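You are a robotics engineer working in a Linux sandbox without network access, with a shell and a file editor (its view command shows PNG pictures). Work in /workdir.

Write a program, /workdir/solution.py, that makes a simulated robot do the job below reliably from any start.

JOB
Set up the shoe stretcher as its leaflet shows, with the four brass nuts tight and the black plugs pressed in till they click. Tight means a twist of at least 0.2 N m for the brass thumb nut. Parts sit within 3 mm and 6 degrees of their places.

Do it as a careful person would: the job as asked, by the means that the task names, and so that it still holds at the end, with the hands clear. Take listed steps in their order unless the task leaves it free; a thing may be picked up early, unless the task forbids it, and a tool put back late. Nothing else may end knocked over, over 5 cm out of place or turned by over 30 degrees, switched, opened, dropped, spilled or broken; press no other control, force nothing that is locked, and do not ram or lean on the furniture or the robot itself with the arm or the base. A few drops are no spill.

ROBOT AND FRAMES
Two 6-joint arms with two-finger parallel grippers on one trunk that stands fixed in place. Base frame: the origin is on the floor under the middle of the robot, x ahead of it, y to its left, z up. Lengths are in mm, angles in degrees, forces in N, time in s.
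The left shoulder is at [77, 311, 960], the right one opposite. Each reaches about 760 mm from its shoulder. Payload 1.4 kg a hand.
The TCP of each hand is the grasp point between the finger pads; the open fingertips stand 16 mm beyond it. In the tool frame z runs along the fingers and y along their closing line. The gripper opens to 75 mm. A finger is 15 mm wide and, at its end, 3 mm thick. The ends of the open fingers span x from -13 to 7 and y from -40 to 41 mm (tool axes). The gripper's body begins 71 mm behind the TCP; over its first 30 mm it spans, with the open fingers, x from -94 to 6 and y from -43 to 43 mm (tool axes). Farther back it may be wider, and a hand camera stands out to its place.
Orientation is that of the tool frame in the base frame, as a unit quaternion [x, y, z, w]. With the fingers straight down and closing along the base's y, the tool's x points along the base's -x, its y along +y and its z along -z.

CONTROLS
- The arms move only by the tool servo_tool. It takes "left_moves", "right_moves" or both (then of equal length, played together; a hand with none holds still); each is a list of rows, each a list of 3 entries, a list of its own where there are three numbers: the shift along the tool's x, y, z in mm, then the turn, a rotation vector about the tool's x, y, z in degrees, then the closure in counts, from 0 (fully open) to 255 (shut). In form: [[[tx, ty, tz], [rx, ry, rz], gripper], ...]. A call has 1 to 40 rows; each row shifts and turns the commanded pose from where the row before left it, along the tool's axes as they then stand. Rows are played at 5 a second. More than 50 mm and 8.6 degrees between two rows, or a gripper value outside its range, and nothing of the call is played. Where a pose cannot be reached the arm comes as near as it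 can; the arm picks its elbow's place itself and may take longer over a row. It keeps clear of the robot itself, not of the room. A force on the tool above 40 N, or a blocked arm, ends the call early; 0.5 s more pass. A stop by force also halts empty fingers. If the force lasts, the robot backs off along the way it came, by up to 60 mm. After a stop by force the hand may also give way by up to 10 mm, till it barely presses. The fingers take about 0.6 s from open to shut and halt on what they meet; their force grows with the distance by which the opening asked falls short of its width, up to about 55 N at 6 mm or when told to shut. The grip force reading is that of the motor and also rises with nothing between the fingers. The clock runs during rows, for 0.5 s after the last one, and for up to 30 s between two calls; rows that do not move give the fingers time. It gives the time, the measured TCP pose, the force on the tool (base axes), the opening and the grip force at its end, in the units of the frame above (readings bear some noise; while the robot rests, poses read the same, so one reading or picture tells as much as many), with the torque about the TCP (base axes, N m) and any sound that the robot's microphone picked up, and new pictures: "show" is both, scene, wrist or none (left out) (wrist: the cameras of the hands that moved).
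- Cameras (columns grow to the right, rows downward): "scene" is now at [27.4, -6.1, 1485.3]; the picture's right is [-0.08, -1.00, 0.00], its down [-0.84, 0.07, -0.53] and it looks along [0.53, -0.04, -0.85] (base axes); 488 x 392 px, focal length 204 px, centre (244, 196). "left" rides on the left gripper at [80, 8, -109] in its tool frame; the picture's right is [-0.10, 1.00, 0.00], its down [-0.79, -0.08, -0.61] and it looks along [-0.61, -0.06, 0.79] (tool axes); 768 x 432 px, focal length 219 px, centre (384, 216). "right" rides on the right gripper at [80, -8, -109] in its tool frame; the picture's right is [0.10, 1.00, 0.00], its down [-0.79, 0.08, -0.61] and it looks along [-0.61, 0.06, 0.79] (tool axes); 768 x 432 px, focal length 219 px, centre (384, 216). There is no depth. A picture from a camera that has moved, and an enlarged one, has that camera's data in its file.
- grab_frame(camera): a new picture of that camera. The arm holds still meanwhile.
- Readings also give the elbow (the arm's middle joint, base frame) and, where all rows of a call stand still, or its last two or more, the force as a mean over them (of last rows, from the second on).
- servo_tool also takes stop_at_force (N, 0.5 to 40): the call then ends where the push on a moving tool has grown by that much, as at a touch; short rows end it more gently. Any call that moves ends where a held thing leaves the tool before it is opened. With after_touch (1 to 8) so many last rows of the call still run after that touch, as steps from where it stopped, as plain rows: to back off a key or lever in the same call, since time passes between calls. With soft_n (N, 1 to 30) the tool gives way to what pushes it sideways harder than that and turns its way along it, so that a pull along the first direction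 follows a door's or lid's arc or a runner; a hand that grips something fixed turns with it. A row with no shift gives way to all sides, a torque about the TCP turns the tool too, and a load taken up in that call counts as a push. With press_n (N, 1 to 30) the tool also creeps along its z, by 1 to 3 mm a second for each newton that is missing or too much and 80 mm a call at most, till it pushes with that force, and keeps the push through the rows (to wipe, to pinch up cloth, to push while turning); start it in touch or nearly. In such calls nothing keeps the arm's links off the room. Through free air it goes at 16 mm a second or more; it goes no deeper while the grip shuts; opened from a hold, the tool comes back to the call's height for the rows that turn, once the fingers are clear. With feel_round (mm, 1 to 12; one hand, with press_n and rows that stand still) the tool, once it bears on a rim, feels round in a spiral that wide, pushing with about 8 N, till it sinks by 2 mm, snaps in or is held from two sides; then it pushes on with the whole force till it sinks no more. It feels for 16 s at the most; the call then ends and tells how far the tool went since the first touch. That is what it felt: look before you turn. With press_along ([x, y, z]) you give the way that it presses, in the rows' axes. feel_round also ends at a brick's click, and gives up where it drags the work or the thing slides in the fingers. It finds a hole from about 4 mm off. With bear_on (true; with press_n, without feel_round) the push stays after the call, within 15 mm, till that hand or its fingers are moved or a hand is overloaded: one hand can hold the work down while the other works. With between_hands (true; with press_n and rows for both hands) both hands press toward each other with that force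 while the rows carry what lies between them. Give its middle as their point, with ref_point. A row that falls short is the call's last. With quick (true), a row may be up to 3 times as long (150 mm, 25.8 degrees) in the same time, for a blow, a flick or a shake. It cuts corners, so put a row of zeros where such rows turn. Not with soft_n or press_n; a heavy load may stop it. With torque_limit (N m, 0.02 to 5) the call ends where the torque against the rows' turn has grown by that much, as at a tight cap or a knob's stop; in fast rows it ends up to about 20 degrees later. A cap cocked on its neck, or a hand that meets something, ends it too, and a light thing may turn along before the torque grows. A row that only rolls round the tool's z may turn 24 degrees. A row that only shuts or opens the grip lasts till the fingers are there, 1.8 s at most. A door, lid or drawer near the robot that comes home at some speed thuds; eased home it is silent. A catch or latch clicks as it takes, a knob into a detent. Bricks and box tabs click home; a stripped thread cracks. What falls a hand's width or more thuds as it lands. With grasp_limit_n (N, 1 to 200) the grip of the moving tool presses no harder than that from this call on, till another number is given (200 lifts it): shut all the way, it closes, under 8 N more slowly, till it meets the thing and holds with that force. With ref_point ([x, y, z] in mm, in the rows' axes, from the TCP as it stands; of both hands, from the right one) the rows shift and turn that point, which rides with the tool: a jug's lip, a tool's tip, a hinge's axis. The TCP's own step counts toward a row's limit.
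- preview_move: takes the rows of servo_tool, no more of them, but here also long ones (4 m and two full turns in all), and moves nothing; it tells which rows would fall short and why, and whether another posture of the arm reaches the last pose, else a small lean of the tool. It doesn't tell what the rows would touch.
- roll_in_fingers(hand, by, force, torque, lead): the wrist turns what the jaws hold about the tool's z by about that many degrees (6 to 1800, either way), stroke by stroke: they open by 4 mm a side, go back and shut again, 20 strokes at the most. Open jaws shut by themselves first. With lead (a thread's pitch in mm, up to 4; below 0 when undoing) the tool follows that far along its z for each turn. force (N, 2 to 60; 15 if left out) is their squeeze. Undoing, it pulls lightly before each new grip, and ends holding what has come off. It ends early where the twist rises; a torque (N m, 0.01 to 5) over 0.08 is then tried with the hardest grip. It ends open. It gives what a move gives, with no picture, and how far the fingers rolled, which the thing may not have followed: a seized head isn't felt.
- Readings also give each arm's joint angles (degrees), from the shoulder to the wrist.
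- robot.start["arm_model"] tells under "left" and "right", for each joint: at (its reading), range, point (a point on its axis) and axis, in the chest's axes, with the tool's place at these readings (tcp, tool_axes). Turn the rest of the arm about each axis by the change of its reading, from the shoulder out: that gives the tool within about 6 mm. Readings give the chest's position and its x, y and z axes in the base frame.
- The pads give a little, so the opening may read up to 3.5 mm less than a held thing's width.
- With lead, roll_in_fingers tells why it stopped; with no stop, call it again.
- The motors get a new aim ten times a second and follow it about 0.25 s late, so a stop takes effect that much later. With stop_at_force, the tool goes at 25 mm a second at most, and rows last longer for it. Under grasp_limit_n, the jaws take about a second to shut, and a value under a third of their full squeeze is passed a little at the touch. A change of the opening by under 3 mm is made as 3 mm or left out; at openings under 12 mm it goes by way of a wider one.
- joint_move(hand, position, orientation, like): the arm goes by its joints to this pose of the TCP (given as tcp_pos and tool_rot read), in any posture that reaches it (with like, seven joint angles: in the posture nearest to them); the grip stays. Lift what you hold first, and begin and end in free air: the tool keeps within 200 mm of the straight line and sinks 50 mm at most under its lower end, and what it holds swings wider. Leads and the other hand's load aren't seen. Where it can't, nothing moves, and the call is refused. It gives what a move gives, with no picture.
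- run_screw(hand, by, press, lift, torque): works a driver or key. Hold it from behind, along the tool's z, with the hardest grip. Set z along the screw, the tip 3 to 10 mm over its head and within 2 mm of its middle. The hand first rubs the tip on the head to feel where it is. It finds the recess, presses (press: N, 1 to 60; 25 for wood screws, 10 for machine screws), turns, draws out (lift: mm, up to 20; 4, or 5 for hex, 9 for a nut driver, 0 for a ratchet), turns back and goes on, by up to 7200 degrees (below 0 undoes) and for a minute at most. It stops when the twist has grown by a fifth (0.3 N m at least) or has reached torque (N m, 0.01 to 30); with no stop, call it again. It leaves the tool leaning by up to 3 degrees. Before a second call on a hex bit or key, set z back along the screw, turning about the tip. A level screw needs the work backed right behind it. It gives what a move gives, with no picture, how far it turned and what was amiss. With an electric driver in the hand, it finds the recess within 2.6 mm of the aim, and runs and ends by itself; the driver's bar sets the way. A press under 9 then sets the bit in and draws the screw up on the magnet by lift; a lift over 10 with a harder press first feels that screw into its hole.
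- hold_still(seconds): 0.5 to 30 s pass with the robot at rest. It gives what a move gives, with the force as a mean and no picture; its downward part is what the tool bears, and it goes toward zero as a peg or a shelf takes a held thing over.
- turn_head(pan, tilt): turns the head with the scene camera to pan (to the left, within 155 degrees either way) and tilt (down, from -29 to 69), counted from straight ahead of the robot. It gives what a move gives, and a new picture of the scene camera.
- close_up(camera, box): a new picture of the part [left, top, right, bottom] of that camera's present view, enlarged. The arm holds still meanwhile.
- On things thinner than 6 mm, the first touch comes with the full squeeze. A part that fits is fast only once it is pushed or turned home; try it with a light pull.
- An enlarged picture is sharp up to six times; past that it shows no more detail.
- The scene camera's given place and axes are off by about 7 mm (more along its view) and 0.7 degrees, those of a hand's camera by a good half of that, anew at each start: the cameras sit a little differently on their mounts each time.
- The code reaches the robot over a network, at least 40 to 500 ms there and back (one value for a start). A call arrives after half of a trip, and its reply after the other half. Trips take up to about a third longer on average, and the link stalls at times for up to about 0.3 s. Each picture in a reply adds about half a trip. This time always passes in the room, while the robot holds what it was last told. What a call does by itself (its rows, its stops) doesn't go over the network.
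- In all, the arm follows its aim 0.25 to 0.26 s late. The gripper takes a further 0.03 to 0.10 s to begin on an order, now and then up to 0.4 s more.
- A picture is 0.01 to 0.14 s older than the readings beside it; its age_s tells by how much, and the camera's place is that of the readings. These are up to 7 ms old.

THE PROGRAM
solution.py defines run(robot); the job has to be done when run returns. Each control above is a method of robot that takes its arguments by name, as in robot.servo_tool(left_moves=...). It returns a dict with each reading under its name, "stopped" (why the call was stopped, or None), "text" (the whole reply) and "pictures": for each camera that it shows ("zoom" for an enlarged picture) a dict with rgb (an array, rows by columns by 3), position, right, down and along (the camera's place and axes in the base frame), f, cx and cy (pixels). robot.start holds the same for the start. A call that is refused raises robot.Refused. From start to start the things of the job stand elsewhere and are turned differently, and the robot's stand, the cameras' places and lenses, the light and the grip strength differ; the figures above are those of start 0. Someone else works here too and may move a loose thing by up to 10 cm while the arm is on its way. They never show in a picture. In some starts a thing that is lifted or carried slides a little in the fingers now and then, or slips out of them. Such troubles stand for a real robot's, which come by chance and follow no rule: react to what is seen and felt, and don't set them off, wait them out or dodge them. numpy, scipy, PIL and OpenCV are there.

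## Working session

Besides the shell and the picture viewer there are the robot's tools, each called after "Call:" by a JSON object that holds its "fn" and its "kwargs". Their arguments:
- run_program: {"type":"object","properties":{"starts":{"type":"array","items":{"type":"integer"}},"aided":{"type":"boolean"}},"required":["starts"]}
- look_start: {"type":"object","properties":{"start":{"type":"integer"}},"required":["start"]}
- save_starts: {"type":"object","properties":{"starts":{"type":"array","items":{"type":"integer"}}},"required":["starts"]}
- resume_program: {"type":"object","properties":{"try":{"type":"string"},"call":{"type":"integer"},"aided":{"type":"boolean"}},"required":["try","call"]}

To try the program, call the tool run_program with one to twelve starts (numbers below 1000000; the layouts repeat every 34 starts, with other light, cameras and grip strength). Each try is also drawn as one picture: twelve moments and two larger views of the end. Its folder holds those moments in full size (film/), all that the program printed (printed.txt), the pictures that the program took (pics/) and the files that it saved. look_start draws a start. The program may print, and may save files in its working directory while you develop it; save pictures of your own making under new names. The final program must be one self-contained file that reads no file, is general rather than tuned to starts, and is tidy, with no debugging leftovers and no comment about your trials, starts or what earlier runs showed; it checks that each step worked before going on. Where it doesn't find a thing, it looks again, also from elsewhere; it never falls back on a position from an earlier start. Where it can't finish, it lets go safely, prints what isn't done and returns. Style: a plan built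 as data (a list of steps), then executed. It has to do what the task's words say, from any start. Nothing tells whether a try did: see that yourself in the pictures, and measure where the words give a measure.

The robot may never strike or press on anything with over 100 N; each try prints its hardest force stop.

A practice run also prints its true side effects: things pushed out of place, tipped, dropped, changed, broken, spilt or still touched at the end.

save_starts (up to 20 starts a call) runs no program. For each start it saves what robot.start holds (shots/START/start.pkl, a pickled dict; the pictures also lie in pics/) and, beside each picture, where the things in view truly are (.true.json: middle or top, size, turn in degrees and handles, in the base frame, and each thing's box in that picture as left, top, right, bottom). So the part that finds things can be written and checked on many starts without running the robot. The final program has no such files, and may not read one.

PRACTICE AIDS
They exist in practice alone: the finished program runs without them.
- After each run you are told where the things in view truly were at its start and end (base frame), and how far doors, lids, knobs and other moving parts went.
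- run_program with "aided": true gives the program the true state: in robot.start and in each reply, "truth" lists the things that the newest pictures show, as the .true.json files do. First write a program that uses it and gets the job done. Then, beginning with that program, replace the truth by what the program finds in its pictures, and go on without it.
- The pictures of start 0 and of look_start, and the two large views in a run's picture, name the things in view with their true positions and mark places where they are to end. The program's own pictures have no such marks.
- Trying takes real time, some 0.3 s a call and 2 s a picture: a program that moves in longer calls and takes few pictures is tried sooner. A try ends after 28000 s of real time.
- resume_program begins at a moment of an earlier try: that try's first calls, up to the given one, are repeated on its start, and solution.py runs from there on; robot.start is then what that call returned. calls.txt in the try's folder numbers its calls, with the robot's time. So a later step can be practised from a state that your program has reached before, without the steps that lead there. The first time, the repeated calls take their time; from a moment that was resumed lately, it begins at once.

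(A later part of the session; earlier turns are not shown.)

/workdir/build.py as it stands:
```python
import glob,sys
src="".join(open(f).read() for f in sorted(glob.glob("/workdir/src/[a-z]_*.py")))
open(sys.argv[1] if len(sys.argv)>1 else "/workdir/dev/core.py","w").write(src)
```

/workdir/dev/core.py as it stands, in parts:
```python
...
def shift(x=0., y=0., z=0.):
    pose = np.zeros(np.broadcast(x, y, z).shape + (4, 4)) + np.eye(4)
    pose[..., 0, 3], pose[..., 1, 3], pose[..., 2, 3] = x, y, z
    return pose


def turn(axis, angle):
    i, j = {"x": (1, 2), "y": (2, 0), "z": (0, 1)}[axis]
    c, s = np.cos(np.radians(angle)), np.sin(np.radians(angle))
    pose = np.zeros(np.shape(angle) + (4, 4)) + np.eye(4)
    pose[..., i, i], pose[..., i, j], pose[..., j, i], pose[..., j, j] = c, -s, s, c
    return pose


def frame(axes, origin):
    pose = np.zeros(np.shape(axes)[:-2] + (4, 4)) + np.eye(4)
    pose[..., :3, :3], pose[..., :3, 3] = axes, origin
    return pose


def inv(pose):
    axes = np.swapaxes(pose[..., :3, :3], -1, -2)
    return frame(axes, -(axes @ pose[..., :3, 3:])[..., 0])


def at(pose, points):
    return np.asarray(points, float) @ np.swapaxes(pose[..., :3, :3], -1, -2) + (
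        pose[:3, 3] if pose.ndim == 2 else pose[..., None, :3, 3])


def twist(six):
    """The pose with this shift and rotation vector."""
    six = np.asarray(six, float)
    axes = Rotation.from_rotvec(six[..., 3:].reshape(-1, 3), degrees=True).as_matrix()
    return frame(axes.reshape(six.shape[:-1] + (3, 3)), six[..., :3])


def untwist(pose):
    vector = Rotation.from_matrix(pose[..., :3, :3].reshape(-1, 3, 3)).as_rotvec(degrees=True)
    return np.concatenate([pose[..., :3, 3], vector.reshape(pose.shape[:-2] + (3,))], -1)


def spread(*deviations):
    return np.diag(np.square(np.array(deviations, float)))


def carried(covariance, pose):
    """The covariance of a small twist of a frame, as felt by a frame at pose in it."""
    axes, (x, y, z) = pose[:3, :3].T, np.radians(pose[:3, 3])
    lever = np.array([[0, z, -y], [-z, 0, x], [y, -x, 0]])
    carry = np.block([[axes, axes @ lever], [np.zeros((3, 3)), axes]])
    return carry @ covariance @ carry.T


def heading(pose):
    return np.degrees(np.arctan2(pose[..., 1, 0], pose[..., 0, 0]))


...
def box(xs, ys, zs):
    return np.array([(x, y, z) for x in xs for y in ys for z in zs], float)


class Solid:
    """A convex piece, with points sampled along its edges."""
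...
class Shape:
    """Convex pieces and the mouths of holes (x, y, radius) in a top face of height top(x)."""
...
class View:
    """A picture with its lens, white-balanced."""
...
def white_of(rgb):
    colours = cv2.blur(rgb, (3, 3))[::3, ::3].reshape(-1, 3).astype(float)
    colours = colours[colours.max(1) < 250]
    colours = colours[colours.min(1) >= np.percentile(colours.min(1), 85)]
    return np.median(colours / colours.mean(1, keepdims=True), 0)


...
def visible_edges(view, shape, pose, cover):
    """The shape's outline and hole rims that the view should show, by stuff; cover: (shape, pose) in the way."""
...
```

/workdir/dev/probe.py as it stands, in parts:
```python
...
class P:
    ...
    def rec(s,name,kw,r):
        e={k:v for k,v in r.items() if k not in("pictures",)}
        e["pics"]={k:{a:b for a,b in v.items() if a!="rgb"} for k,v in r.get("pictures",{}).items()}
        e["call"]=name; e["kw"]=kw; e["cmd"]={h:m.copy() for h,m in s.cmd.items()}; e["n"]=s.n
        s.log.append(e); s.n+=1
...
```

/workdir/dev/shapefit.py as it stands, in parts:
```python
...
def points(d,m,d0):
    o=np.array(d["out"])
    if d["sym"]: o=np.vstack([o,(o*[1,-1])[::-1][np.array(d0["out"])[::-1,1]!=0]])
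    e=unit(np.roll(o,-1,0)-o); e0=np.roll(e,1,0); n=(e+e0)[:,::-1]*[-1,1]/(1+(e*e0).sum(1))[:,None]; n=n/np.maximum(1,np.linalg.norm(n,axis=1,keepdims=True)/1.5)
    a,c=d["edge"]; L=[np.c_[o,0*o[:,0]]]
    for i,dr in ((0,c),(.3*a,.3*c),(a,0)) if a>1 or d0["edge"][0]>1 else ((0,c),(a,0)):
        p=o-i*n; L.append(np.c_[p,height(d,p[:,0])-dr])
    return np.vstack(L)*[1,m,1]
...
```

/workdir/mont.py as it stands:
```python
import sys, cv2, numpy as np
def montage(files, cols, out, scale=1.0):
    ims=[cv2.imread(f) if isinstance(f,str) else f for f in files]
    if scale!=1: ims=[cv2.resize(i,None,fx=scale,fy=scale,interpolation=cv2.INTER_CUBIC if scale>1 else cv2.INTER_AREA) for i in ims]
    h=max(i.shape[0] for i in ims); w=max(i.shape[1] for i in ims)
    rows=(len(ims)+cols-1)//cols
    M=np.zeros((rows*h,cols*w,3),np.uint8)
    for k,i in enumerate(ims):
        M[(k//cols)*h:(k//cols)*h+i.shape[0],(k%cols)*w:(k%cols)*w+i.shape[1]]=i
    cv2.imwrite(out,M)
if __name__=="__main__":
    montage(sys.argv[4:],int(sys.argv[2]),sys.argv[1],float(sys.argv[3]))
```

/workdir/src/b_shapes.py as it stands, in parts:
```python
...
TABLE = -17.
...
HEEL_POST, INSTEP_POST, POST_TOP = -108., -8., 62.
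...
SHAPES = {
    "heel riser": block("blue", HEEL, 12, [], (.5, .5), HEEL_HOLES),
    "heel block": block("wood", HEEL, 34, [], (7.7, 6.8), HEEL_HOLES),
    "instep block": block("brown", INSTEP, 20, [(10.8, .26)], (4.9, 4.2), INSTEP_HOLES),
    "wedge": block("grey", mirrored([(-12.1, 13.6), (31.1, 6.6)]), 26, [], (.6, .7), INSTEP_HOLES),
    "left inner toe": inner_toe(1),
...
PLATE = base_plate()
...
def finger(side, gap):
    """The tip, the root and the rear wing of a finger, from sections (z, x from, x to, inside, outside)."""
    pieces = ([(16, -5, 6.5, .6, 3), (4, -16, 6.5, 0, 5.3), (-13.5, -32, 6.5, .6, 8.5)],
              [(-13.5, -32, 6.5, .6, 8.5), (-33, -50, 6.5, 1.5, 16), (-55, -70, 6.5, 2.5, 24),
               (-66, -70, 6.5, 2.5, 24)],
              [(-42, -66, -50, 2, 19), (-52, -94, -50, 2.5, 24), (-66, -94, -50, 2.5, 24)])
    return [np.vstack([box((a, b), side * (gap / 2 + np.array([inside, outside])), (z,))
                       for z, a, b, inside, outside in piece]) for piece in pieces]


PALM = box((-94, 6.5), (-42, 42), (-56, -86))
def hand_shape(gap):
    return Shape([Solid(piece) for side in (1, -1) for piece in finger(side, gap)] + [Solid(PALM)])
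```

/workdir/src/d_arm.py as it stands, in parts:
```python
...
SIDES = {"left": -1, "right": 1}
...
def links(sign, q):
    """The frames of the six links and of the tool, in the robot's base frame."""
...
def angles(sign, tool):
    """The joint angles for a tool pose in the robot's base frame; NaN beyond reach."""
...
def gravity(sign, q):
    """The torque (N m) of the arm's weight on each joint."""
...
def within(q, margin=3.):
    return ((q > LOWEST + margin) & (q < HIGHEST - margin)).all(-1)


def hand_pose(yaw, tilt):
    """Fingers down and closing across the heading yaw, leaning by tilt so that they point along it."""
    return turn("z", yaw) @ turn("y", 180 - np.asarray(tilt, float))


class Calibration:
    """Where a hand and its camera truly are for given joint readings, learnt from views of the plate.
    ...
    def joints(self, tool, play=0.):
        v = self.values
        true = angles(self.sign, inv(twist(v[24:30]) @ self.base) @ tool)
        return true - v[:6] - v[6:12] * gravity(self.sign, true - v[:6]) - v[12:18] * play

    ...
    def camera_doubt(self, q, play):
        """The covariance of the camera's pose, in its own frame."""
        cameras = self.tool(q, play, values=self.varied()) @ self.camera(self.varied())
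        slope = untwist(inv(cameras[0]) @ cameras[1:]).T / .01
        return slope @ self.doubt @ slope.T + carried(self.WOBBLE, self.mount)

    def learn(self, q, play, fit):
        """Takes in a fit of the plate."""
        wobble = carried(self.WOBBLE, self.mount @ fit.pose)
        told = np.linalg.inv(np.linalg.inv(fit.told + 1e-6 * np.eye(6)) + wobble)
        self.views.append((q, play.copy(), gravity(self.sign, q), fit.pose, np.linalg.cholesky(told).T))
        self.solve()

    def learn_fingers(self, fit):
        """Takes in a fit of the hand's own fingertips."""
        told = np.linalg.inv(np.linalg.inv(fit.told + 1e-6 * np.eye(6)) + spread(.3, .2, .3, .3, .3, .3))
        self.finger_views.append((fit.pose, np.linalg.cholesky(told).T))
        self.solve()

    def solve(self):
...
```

View /workdir/v/a.png

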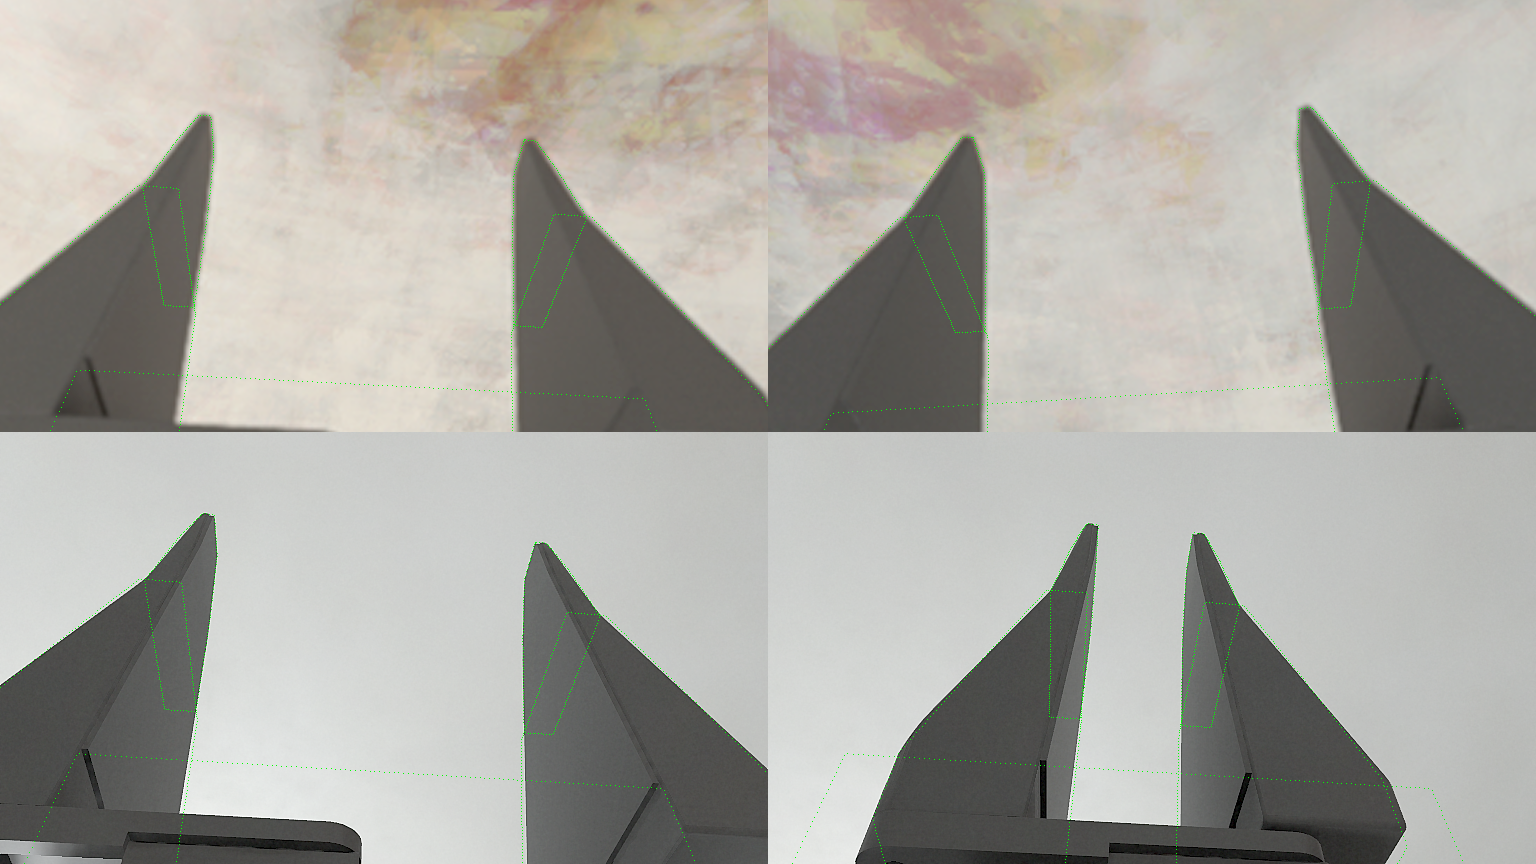

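```bash
cd /workdir/src && python3 - <<'EOF'
s=open("b_shapes.py").read()
a=s.index("    pieces = ([(16"); b=s.index("    return [np.vstack([box((a, b)")
s=s[:a]+'''    pieces = ([(16, -2.8, 5, .5, 2.2), (14.8, -4.9, 6, .1, 2.8), (4, -14.4, 6, 0, 5.3), (-13, -29.8, 5.9, .8, 7.9)],
              [(-13, -29.8, 5.9, .8, 7.9), (-33, -49, 6, 1.8, 16), (-55, -70, 6, 3, 24), (-66, -70, 6, 3, 24)],
              [(-42, -66, -50, 2, 19), (-52, -94, -50, 3, 24), (-66, -94, -50, 3, 24)])
'''+s[b:]
s+='''

def fingers_shape(gap):
    return Shape([Solid(piece, "black") for side in (1, -1) for piece in finger(side, gap)[:2]])
'''
open("b_shapes.py","w").write(s)
EOF
cat >> d_arm.py <<'EOF'


def lag(sign, q, way):
    """How far a joint's command must lead it to move it that way against its friction."""
    load = gravity(sign, q)
    return way * (np.array([.3, .65, 1., 1.1, 1., .78]) + (0, .11, 0, .1, .1, 0) * np.abs(load)) - (0, .03, 0, 0, 0, 0) * load


class Arm:
    """One arm: its readings, its commanded pose, and moves that allow for its friction."""

    def __init__(self, link, name):
        self.link, self.name, self.sign = link, name, SIDES[name]
        self.q, self.play, self.grip, self.white = None, np.zeros(6), 0, None
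        self.calibration = Calibration(self.sign, np.eye(4))

    def read(self, reply):
        self.measured = frame(Rotation.from_quat(reply[self.name + "_tool_rot"]).as_matrix(), reply[self.name + "_tcp_pos"])
        coarse = np.delete(np.array(reply[self.name + "_joint angles"], float), 2)
        tools = links(self.sign, coarse + np.vstack([np.zeros(6), .01 * np.eye(6)]))[6]
        scale = 1 / np.array([.1, .1, .1, .035, .035, .035])
        slope = (untwist(inv(tools[0]) @ tools[1:]) * scale).T / .01
        miss = untwist(inv(tools[0]) @ self.measured) * scale
        q = coarse + np.linalg.solve(slope.T @ slope + np.eye(6) / .03 ** 2, slope.T @ miss)
        if self.q is None:
            self.command = self.measured
        else:
            self.play = np.clip(self.play + (q - self.q) / .12, -1, 1)
        self.q, self.gap = q, reply[self.name + "_finger_gap"]
        self.force = np.array(reply.get(self.name + "_mean force", reply[self.name + "_force"]))
        self.torque = np.array(reply[self.name + "_ft_torque"])

    def tool(self):
        return self.calibration.tool(self.q, self.play)

    def camera(self):
        return self.tool() @ self.calibration.camera()

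    def send(self, commands, grip=None, rest=2, **options):
        """Plays commanded joint angles, one row each; the reason if the robot stopped."""
        self.grip = self.grip if grip is None else grip
        poses = list(links(self.sign, np.array(commands))[6]) if len(commands) else []
        rows = []
        for pose in poses:
            step = untwist(inv(self.command) @ pose)
            n = int(max(np.linalg.norm(step[:3]) / 45, np.linalg.norm(step[3:]) / 8)) + 1
            for k in range(n, 0, -1):
                step = untwist(inv(self.command) @ pose) / k
                rows.append([step[:3].tolist(), step[3:].tolist(), self.grip])
                self.command = self.command @ twist(step)
        rows += [[[0, 0, 0], [0, 0, 0], self.grip]] * rest
        for first in range(0, len(rows), 40):
            reply = self.link.call("servo_tool", **{self.name + "_moves": rows[first:first + 40]}, **options)
            if reply["stopped"]:
                return reply["stopped"]
        return None

    def lead(self, path):
        """The commands that take the joints along a path of joint angles."""
        where, way, ways = self.q.copy(), np.zeros(6), []
        for q in path:
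            moves = np.abs(q - where) > (.04, .04, .05, .1, .1, .2)
            way = np.where(moves, np.sign(q - where), way)
            where = np.where(moves, q, where)
            ways.append(way)
        return path + lag(self.sign, path, np.array(ways))

    def swing_path(self, start, end, step=30.):
        tools = links(self.sign, start + np.linspace(0, 1, 9)[:, None] * (end - start))[6]
        moves = untwist(inv(tools[:-1]) @ tools[1:])
        length = np.maximum(np.linalg.norm(moves[:, :3], axis=1), 5 * np.linalg.norm(moves[:, 3:], axis=1)).sum()
        return start + np.linspace(0, 1, int(length / step) + 2)[1:, None] * (end - start)

    def line_path(self, start, end, step):
        move = untwist(inv(start) @ end)
        n = int(max(np.linalg.norm(move[:3]), 3 * np.linalg.norm(move[3:])) / step) + 1
        poses = start @ twist(np.linspace(0, 1, n + 1)[:, None] * move)
        path = self.calibration.joints(poses)
        return self.calibration.joints(poses[1:], np.clip(self.play + (path[1:] - path[0]) / .12, -1, 1))

    def swing(self, q, **options):
        return self.send(self.lead(self.swing_path(self.q, q)), **options)

    def line(self, end, step=8., **options):
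        return self.send(self.lead(self.line_path(self.tool(), end, step)), **options)

    def set_grip(self, gap, **options):
        return self.send([], int(round(np.clip(255 * (1 - gap / 75), 0, 255))), **{"rest": 4} | options)

    def look(self, points=None):
        """A picture of the hand's camera, enlarged to the given world points."""
        camera = self.calibration
        if points is None:
            return View(self.link.call("grab_frame", camera=self.name)["pictures"][self.name], self.white)
        return self.link.zoom(self.name, at(inv(self.camera()), points), self.white)


class Link:
    """The robot, with every reply passed on to the arms."""

    def __init__(self, robot):
        self.robot, self.heard = robot, []
        self.lenses = {name: View(picture, np.ones(3)) for name, picture in robot.start["pictures"].items()}
        self.arms = {name: Arm(self, name) for name in SIDES}
        for arm in self.arms.values():
            arm.read(robot.start)

    def call(self, control, **arguments):
        reply = getattr(self.robot, control)(**arguments)
        if "left_tcp_pos" in reply:
            for arm in self.arms.values():
                arm.read(reply)
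        return reply

    def zoom(self, camera, points, white):
        """A picture enlarged to points given in the camera's frame."""
        lens = self.lenses[camera]
        pixels = np.clip(lens.pixels(points), 0, lens.size)
        half = lens.size * np.clip((np.ptp(pixels, axis=0) / lens.size).max(), 1 / 6, 1) / 2
        middle = np.clip((pixels.min(0) + pixels.max(0)) / 2, half, lens.size - half)
        corners = [int(round(v)) for v in (*(middle - half), *(middle + half))]
        return View(self.call("close_up", camera=camera, box=corners)["pictures"]["zoom"], white)
EOF
cd .. && python3 build.py && cat > dev/lab.py <<'EOF'
"""dev harness: overlays, logs, checkpoints"""
import core as K, numpy as np, cv2, pickle, os, copy
from core import *
np.set_printoptions(precision=2,suppress=True,linewidth=220)
N=[0]; LOG=[]; OV={}
_call=K.Link.call
def call(s,control,**kw):
    r=_call(s,control,**kw); N[0]+=1
    LOG.append({k:v for k,v in r.items() if k!="pictures"}|dict(n=N[0],call=control,kw=kw,cmd={h:a.command.copy() for h,a in s.arms.items()},q={h:a.q for h,a in s.arms.items()}))
    if r.get("stopped"): print("   !",N[0],control,r["stopped"])
    for k in r:
        if "sound" in k or "hear" in k: print("   !",N[0],k,r[k])
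    return r
K.Link.call=call
_track=K.track
def track(view,shape,guess,doubt,cover=(),*a,**k):
    f=_track(view,shape,guess,doubt,cover,*a,**k)
    if OV.get("view") is not view: OV.update(view=view,im=np.uint8(np.clip(view.rgb[...,::-1]/255,0,1)**.7*255).copy(),n=N[0])
    im=OV["im"]
    for pose,col in ((guess,(0,0,255)),(f.pose,(0,255,0))):
        for u in view.pixels(at(pose,visible_edges(view,shape,pose,cover)[1])).round().astype(int): im[u[1]:u[1]+(2 if col[1] else 1),u[0]:u[0]+(2 if col[1] else 1)]=col
    os.makedirs("ov",exist_ok=True); cv2.putText(im,str(OV["n"]),(3,16),0,.6,(255,0,255),2); cv2.imwrite(f"ov/{OV['n']:04d}.jpg",im,[1,88]); return f
K.track=track
def save(): pickle.dump(LOG,open("log.pkl","wb"))
def keep(name,link,extra=None):
    r=link.robot; link.robot=None; pickle.dump((link,extra,N[0]),open(f"/workdir/dev/ck/{name}.pkl","wb")); link.robot=r; print("CHECKPOINT",name,"call",N[0])
def back(name,robot):
    link,extra,N[0]=pickle.load(open(f"/workdir/dev/ck/{name}.pkl","rb")); link.robot=robot; return link,extra
def widths(D,reach=0):
    sd=np.sqrt(D[:3,:3].trace()+D[3:,3:].trace()*2**2); return [x for x in (40,28,20,14,9,6,3) if x<2.5*sd+3]+[1.5,1]
def see_plate(a,v,cover=(),learn=True):
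    cal=a.calibration; G=inv(a.camera()); D=carried(cal.camera_doubt(a.q,a.play),G)
    f=K.track(v,PLATE,G,D,[(hand_shape(a.gap),inv(cal.camera()))]+list(cover),widths(D)); f.err=untwist(inv(a.tool())@inv(cal.camera()@f.pose)); f.world=a.camera()@f.pose
    if learn and f.share>.5 and f.length>200: cal.learn(a.q,a.play,f)
    return f
def begin(robot,xy,names):
    L=Link(robot); sc=View(robot.start["pictures"]["scene"]); M=K.track(sc,PLATE,inv(sc.given)@shift(*xy,757),spread(20,20,1,.1,.1,4),(),(30,20,10,9)).pose
    PL=sc.given@M; PL=shift(*PL[:2,3],757)@turn("z",heading(PL))
    for n,a in L.arms.items():
        a.calibration.base=inv(PL); a.white=white_of(robot.start["pictures"][n]["rgb"])
    o=L.arms["left" if names==["right"] else "right"]
    if len(names)==1: o.swing(np.array([-30,5,95,70,90,0.]))
    for n in names:
        a=L.arms[n]; s=a.sign; cal=a.calibration
        for x,y,z,yaw,tilt in ((-120,90,170,20,15),(-40,100,130,45,25),(-60,60,130,100,15),(0,160,110,80,35),(0,90,120,0,35),(-90,40,110,-40,20),(-130,70,110,0,0),(-60,120,110,0,40)):
            q=cal.joints(shift(x,-s*y,z)@hand_pose(s*yaw,tilt))
            if not within(q): print("skip"); continue
            a.swing(q,rest=4); v=a.look(); f=see_plate(a,v)
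            g=K.track(v,fingers_shape(a.gap),inv(cal.camera()),carried(cal.doubt[18:24,18:24],inv(cal.camera()))+spread(.3,.3,.3,.1,.1,.1),[(Shape([Solid(PALM)]),inv(cal.camera()))],(8,5,3,1.5,1))
            if g.share>.5: cal.learn_fingers(g)
            print(N[0],"cal %.2f %.2f %.0f"%(f.share,f.holes,f.length),f.err,"fing %.2f"%g.share,cal.values[18:24])
    return L,inv(PL)
def part_pose(B,kind,xy,yaw):
    c=SHAPES[kind].centre; M=B@shift(*xy,740)@turn("z",yaw+90)@shift(-c[0],-c[1],0); M[2,3]=TABLE; return M
def see_loose(a,kind,W,sd=8):
    sh=SHAPES[kind]; v=a.look(at(W,sh.centre+box((-1,1),(-1,1),(-.5,.5))*(sh.radius*.7+sd+10)))
    f=K.track(v,sh,inv(a.camera())@W,spread(sd,sd,2,.5,.5,sd),[(hand_shape(a.gap),inv(a.calibration.camera()))],[w for w in (14,9,6) if w<2*sd]+[3,1.5,1]); W2=a.camera()@f.pose
    print(N[0],"loose %.2f %.2f"%(f.share,f.holes),untwist(inv(W)@W2)); return W2
def see_held(a,kind,G,sd=3,v=None):
    sh=SHAPES[kind]; C=a.calibration.camera(); v=v or a.look(at(a.tool()@G,sh.centre+box((-1,1),(-1,1),(-.5,.5))*(sh.radius*.7+15)))
    f=K.track(v,sh,inv(C)@G,spread(sd,sd,sd,sd,sd,sd),[(hand_shape(a.gap+1),inv(C))],[w for w in (9,6) if w<=2*sd]+[3,1.5,1]); G2=C@f.pose
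    print(N[0],"held %.2f %.2f"%(f.share,f.holes),untwist(inv(G)@G2),"sd",np.sqrt(np.diag(np.linalg.inv(f.told+1e-4*np.eye(6))))); return G2
def state(a,tag,G=None,goal=None):
    e=untwist(inv(goal)@a.tool()@(np.eye(4) if G is None else G)) if goal is not None else ""
    print(N[0],tag,e,"F",a.force,"T",a.torque,"gap",a.gap,"lag",angles(a.sign,a.command)-a.q)
EOF
mkdir -p dev/ck; cat > solution.py <<'EOF'
import sys; sys.path.insert(0,"/workdir/dev")
from lab import *
def run(robot):
    L,B=begin(robot,(381,-13),["right"]); a=L.arms["right"]; cal=a.calibration; keep("cal7",L,B)
    kind="heel riser"; W=part_pose(B,kind,(295,-188),-91)
    grasp=shift(14,0,18)@hand_pose(0,10)
    a.swing(cal.joints(shift(z=70)@W@grasp),rest=4); W=see_loose(a,kind,W)
    a.line(shift(z=25)@W@grasp,rest=3); state(a,"above",None,W@grasp); W=see_loose(a,kind,W,2)
    a.line(W@grasp,5,rest=3); state(a,"down",None,W@grasp); W=see_loose(a,kind,W,2)
    a.set_grip(0); state(a,"shut",None,W@grasp); G=inv(a.tool())@W; G=see_held(a,kind,G)
    a.line(shift(z=100)@a.tool(),15,rest=3); G=see_held(a,kind,G)
    goal=shift(HEEL_POST,-66,POST_TOP)
    a.swing(cal.joints(shift(z=25)@goal@inv(G)),rest=4); keep("riser7",L,(B,G))
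    for k in range(10):
        a.line(shift(z=4)@goal@inv(G),5,rest=3); state(a,"hover",G,goal)
        v=a.look(box((-150,0),(-125,0),(0,70))); G=see_held(a,kind,G,1,v); f=see_plate(a,v,[(SHAPES[kind],inv(cal.camera())@G)],False); print("    plate %.2f %.2f"%(f.share,f.holes),untwist(inv(goal)@f.world@goal),"=> true",untwist(inv(f.world@goal)@a.tool()@G))
        a.line(shift(z=25)@goal@inv(G),10,rest=1)
    save()
EOF
```

```text
(no output)
```

Call:
{"fn": "run_program", "kwargs": {"starts": [7]}}

```text
start 7: the program ran to its end; ended at 81 s after 58 calls; force stops 0; side effects: none; picture: runs/017_start7/film.png
truly, at the start (base frame, mm): left outer toe half middle [448.0, 246.0, 753.0], turned -103.0 degrees; left inner toe half middle [442.0, 140.0, 753.0], turned -94.0 degrees; spreader wedge middle [373.0, 400.0, 753.0], turned -6.0 degrees; instep block middle [484.0, 376.0, 750.0], turned -162.0 degrees; heel riser middle [286.0, 141.0, 746.0], turned -97.0 degrees; heel block middle [194.0, 226.0, 757.0], turned 2.0 degrees; right outer toe half middle [446.0, -263.0, 753.0], turned -99.0 degrees; right inner toe half middle [444.0, -177.0, 753.0], turned -82.0 degrees; spreader wedge middle [606.0, -311.0, 753.0], turned -27.0 degrees; instep block middle [512.0, -376.0, 750.0], turned -83.0 degrees; heel riser middle [295.0, -188.0, 746.0], turned -91.0 degrees; heel block middle [311.0, -308.0, 757.0], turned -84.0 degrees; pressure plug middle [608.0, 346.0, 749.0], turned 42.0 degrees; pressure plug middle [245.0, 397.0, 749.0], turned -87.0 degrees; brass thumb nut middle [196.0, -115.0, 747.0], turned 177.0 degrees; brass thumb nut middle [189.0, 151.0, 747.0], turned 21.0 degrees
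truly, at the end (base frame, mm): left outer toe half middle [448.0, 246.0, 753.0], turned -103.0 degrees; left inner toe half middle [442.0, 140.0, 753.0], turned -94.0 degrees; spreader wedge middle [373.0, 400.0, 753.0], turned -6.0 degrees; instep block middle [484.0, 376.0, 750.0], turned -162.0 degrees; heel riser middle [286.0, 141.0, 746.0], turned -97.0 degrees; heel block middle [194.0, 226.0, 757.0], turned 2.0 degrees; right outer toe half middle [446.0, -263.0, 753.0], turned -99.0 degrees; right inner toe half middle [444.0, -177.0, 753.0], turned -82.0 degrees; spreader wedge middle [606.0, -311.0, 753.0], turned -27.0 degrees; instep block middle [512.0, -376.0, 750.0], turned -83.0 degrees; heel riser middle [201.0, -214.0, 746.0], turned -93.0 degrees; heel block middle [311.0, -308.0, 757.0], turned -84.0 degrees; pressure plug middle [608.0, 346.0, 749.0], turned 42.0 degrees; pressure plug middle [245.0, 397.0, 749.0], turned -87.0 degrees; brass thumb nut middle [196.0, -115.0, 747.0], turned 177.0 degrees; brass thumb nut middle [189.0, 151.0, 747.0], turned 21.0 degrees
5  0.02 -0.07 -0.02] => true [-1.15 -2.69  2.95 -0.43  0.38 -0.01]
38 hover [-2.13 -2.38  3.3  -0.15  0.14  0.09] F [ 0.27 -0.31  2.95] T [-0.08  0.06  0.01] gap 0.0 lag [ 0.34  1.55  0.35 -0.99 -0.14  0.18]
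39 held 0.04 0.45 [-0.05 -0.04 -0.04  0.01 -0.05 -0.  ] sd [ 50.36   8.01  59.11  44.2   29.29 100.  ]
    plate 0.77 0.90 [ 0.02  0.32  0.36  0.05 -0.04 -0.02] => true [-2.2  -2.74  2.91 -0.19  0.13  0.11]
41 hover [-2.39 -2.65  2.23 -0.27  0.23  0.08] F [ 0.33 -0.2   3.2 ] T [-0.06  0.1  -0.01] gap 0.0 lag [ 0.07  1.36  0.3  -0.91 -0.14  0.15]
42 held 0.04 0.36 [ 0.06  0.17  0.06 -0.04 -0.   -0.  ] sd [ 62.41   9.34  69.09  49.77  50.75 100.  ]
    plate 0.77 0.90 [-0.06  0.18  0.32  0.04 -0.04 -0.04] => true [-2.26 -2.66  1.97 -0.35  0.26  0.12]
44 hover [-1.47 -2.55  2.83 -0.29  0.21 -0.04] F [0.22 0.26 2.68] T [-0.08  0.07  0.  ] gap 0.0 lag [ 0.13  1.29  0.56 -1.11 -0.19  0.12]
45 held 0.04 0.45 [-0.04 -0.08 -0.04  0.03 -0.03  0.  ] sd [ 46.34   7.86  56.37  44.12  29.43 100.  ]
    plate 0.77 0.90 [ 0.43 -0.21  0.32  0.02 -0.02 -0.14] => true [-1.94 -2.42  2.47 -0.28  0.21  0.1 ]
47 hover [-2.04 -1.79  3.36 -0.2   0.2   0.08] F [ 0.45 -0.18  2.93] T [-0.09  0.07  0.06] gap 0.0 lag [ 0.28  1.4   0.56 -1.14 -0.21  0.84]
48 held 0.07 0.66 [-0.33  0.09 -0.27 -0.01 -0.11 -0.  ] sd [ 39.72   7.22  50.22  41.19  28.13 100.  ]
    plate 0.77 0.92 [-0.21  0.4   0.31  0.05  0.01 -0.04] => true [-2.17 -2.1   2.78 -0.26  0.08  0.13]
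50 hover [-2.   -2.19  2.2  -0.18  0.12  0.  ] F [-0.07  0.76  2.99] T [-0.08  0.06 -0.03] gap 0.0 lag [-0.11  1.37  0.29 -0.78 -0.15  0.02]
51 held 0.05 0.46 [ 0.49 -0.2   0.39  0.05  0.1   0.  ] sd [ 44.37   8.83  54.79  48.1   26.24 100.  ]
    plate 0.76 0.90 [ 0.39  0.02  0.36  0.05 -0.05 -0.1 ] => true [-1.89 -2.4   2.24 -0.19  0.27  0.1 ]
53 hover [-3.52 -3.49  2.46 -0.5   0.51  0.1 ] F [ 0.62 -1.22  5.13] T [-0.04  0.08  0.03] gap 0.0 lag [ 0.31  1.33  0.38 -1.34  0.05  0.92]
54 held 0.03 0.36 [-0.15  0.05 -0.1  -0.03 -0.08 -0.  ] sd [ 62.08   9.93  68.88  51.33  45.46 100.  ]
    plate 0.75 0.90 [ 0.15  0.53  0.4   0.07 -0.1  -0.03] => true [-3.81 -3.97  1.96 -0.61  0.53  0.13]
56 hover [-2.48 -1.96  3.41 -0.34  0.3   0.15] F [-0.06  0.69  3.28] T [-0.08  0.06  0.03] gap 0.0 lag [-0.4   1.34  0.65 -1.33 -0.22  0.12]
57 held 0.07 0.66 [-0.08  0.02 -0.07 -0.   -0.05 -0.  ] sd [ 28.17   6.28  36.53  33.98  24.81 100.  ]
    plate 0.76 0.92 [-0.48  0.37  0.18  0.02  0.01  0.03] => true [-2.1  -2.31  3.17 -0.36  0.24  0.13]
```

```bash
cd /workdir && head -24 runs/017_start7/printed.txt | cut -c1-200; ls runs/017_start7 runs/017_start7/ov | tr '\n' ' '; python3 mont.py v/a.png 3 .7 $(ls runs/017_start7/ov/*.jpg | sed -n '2p;8,12p')
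```

```text
3 cal 0.93 0.79 965 [-14.22   9.33  -4.75  -0.33  -1.92  -1.55] fing 0.83 [ 0.52  4.45 -0.45  0.23  0.22  0.14]
5 cal 0.94 0.75 883 [-0.63 -0.27  0.   -0.38 -0.27  0.16] fing 0.86 [ 0.81  4.16 -0.51  0.06  0.12  0.16]
7 cal 0.91 0.70 787 [ 0.82 -0.35  0.11 -0.26  0.02  0.24] fing 0.61 [ 0.63  3.86 -0.65 -0.07  0.21  0.16]
9 cal 0.71 0.40 693 [-0.27  1.18  0.37 -0.09 -0.21  0.  ] fing 0.81 [ 0.53  3.88 -0.67 -0.07  0.24  0.17]
11 cal 0.97 0.90 658 [-0.08  0.16  0.11  0.06 -0.1   0.01] fing 0.86 [ 0.49  3.87 -0.71 -0.09  0.26  0.18]
13 cal 0.96 0.93 824 [-0.42  0.73  0.15 -0.18 -0.05  0.13] fing 0.86 [ 0.26  3.93 -0.73 -0.08  0.35  0.17]
15 cal 0.95 0.69 599 [ 0.29 -0.23 -0.17  0.08  0.01  0.01] fing 0.72 [ 0.33  3.95 -0.75 -0.08  0.32  0.17]
17 cal 0.71 0.64 583 [ 0.7   0.46 -0.03  0.04  0.03 -0.19] fing 0.88 [ 0.26  3.91 -0.78 -0.11  0.35  0.18]
CHECKPOINT cal7 call 17
19 loose 0.95 1.00 [ 7.15  6.67  0.81 -0.02 -0.14  0.15]
20 above [ -1.32  -1.86 -24.02   0.21   0.43  -0.07] F [ 0.87 -0.7   2.84] T [0.01 0.15 0.05] gap 75.0 lag [ 0.32  1.18  0.58 -1.2   0.88  0.9 ]
21 loose 0.00 0.00 [ 0.  0. -0. -0.  0. -0.]
22 down [ 2.71 -1.83  0.12  0.13  0.27 -0.1 ] F [ 0.85 -0.48  3.02] T [-0.01  0.08 -0.02] gap 75.0 lag [ 0.4   1.33  0.5  -1.08  0.08  0.2 ]
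23 loose 0.00 0.00 [ 0.  0.  0. -0. -0.  0.]
24 shut [ 3.11 -1.79  1.11  0.13  0.32 -0.11] F [-0.04 -1.2   4.3 ] T [ 0.03  0.11 -0.01] gap 0.0 lag [ 0.38  1.11  0.47 -0.87  0.25  0.18]
25 held 0.06 0.57 [ 1.5  -0.45  1.19  0.12  0.28  0.  ] sd [ 31.75   6.66  42.75  37.87  27.3  100.  ]
27 held 0.04 0.37 [-0.12  0.02  0.06 -0.03 -0.05  0.  ] sd [ 24.31  10.05  35.9   52.01  41.64 100.  ]
CHECKPOINT riser7 call 28
29 hover [-2.07 -2.02  1.07 -0.47  0.4  -0.17] F [ 1.3  -0.72  2.9 ] T [0.   0.14 0.04] gap 0.0 lag [ 0.28  0.88  0.64 -1.06  0.9   0.6 ]
30 held 0.03 0.27 [ 0.06 -0.01  0.06 -0.01 -0.    0.  ] sd [ 62.07  11.35  70.21  58.45  52.15 100.  ]
    plate 0.78 0.91 [ 0.12  0.12  0.24  0.   -0.07 -0.06] => true [-2.12 -2.15  0.89 -0.48  0.47 -0.11]
32 hover [-2.02 -1.89  1.5  -0.17  0.12  0.11] F [-0.19  0.59  2.93] T [-0.01  0.13  0.04] gap 0.0 lag [-0.33  1.26  0.26 -0.62  0.86  0.86]
33 held 0.05 0.56 [ 0.57 -0.37  0.45  0.09  0.13  0.  ] sd [ 46.04   8.64  56.19  47.64  27.27 100.  ]
    plate 0.78 0.90 [ 0.14  0.06  0.28 -0.01 -0.08 -0.01] => true [-1.58 -2.32  1.67 -0.06  0.34  0.12]
runs/017_start7: calls.txt film film.png log.pkl ov pics printed.txt solution.py  runs/017_start7/ov: 0000.jpg 0003.jpg 0005.jpg 0007.jpg 0009.jpg 0011.jpg 0013.jpg 0015.jpg 0017.jpg 0019.jpg 0021.jpg 0023.jpg 0025.jpg 0027.jpg 0030.jpg 0033.jpg 0036.jpg 0039.jpg 0042.jpg 0045.jpg 0048.jpg 0051.jpg 0054.jpg 0057.jpg 
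```

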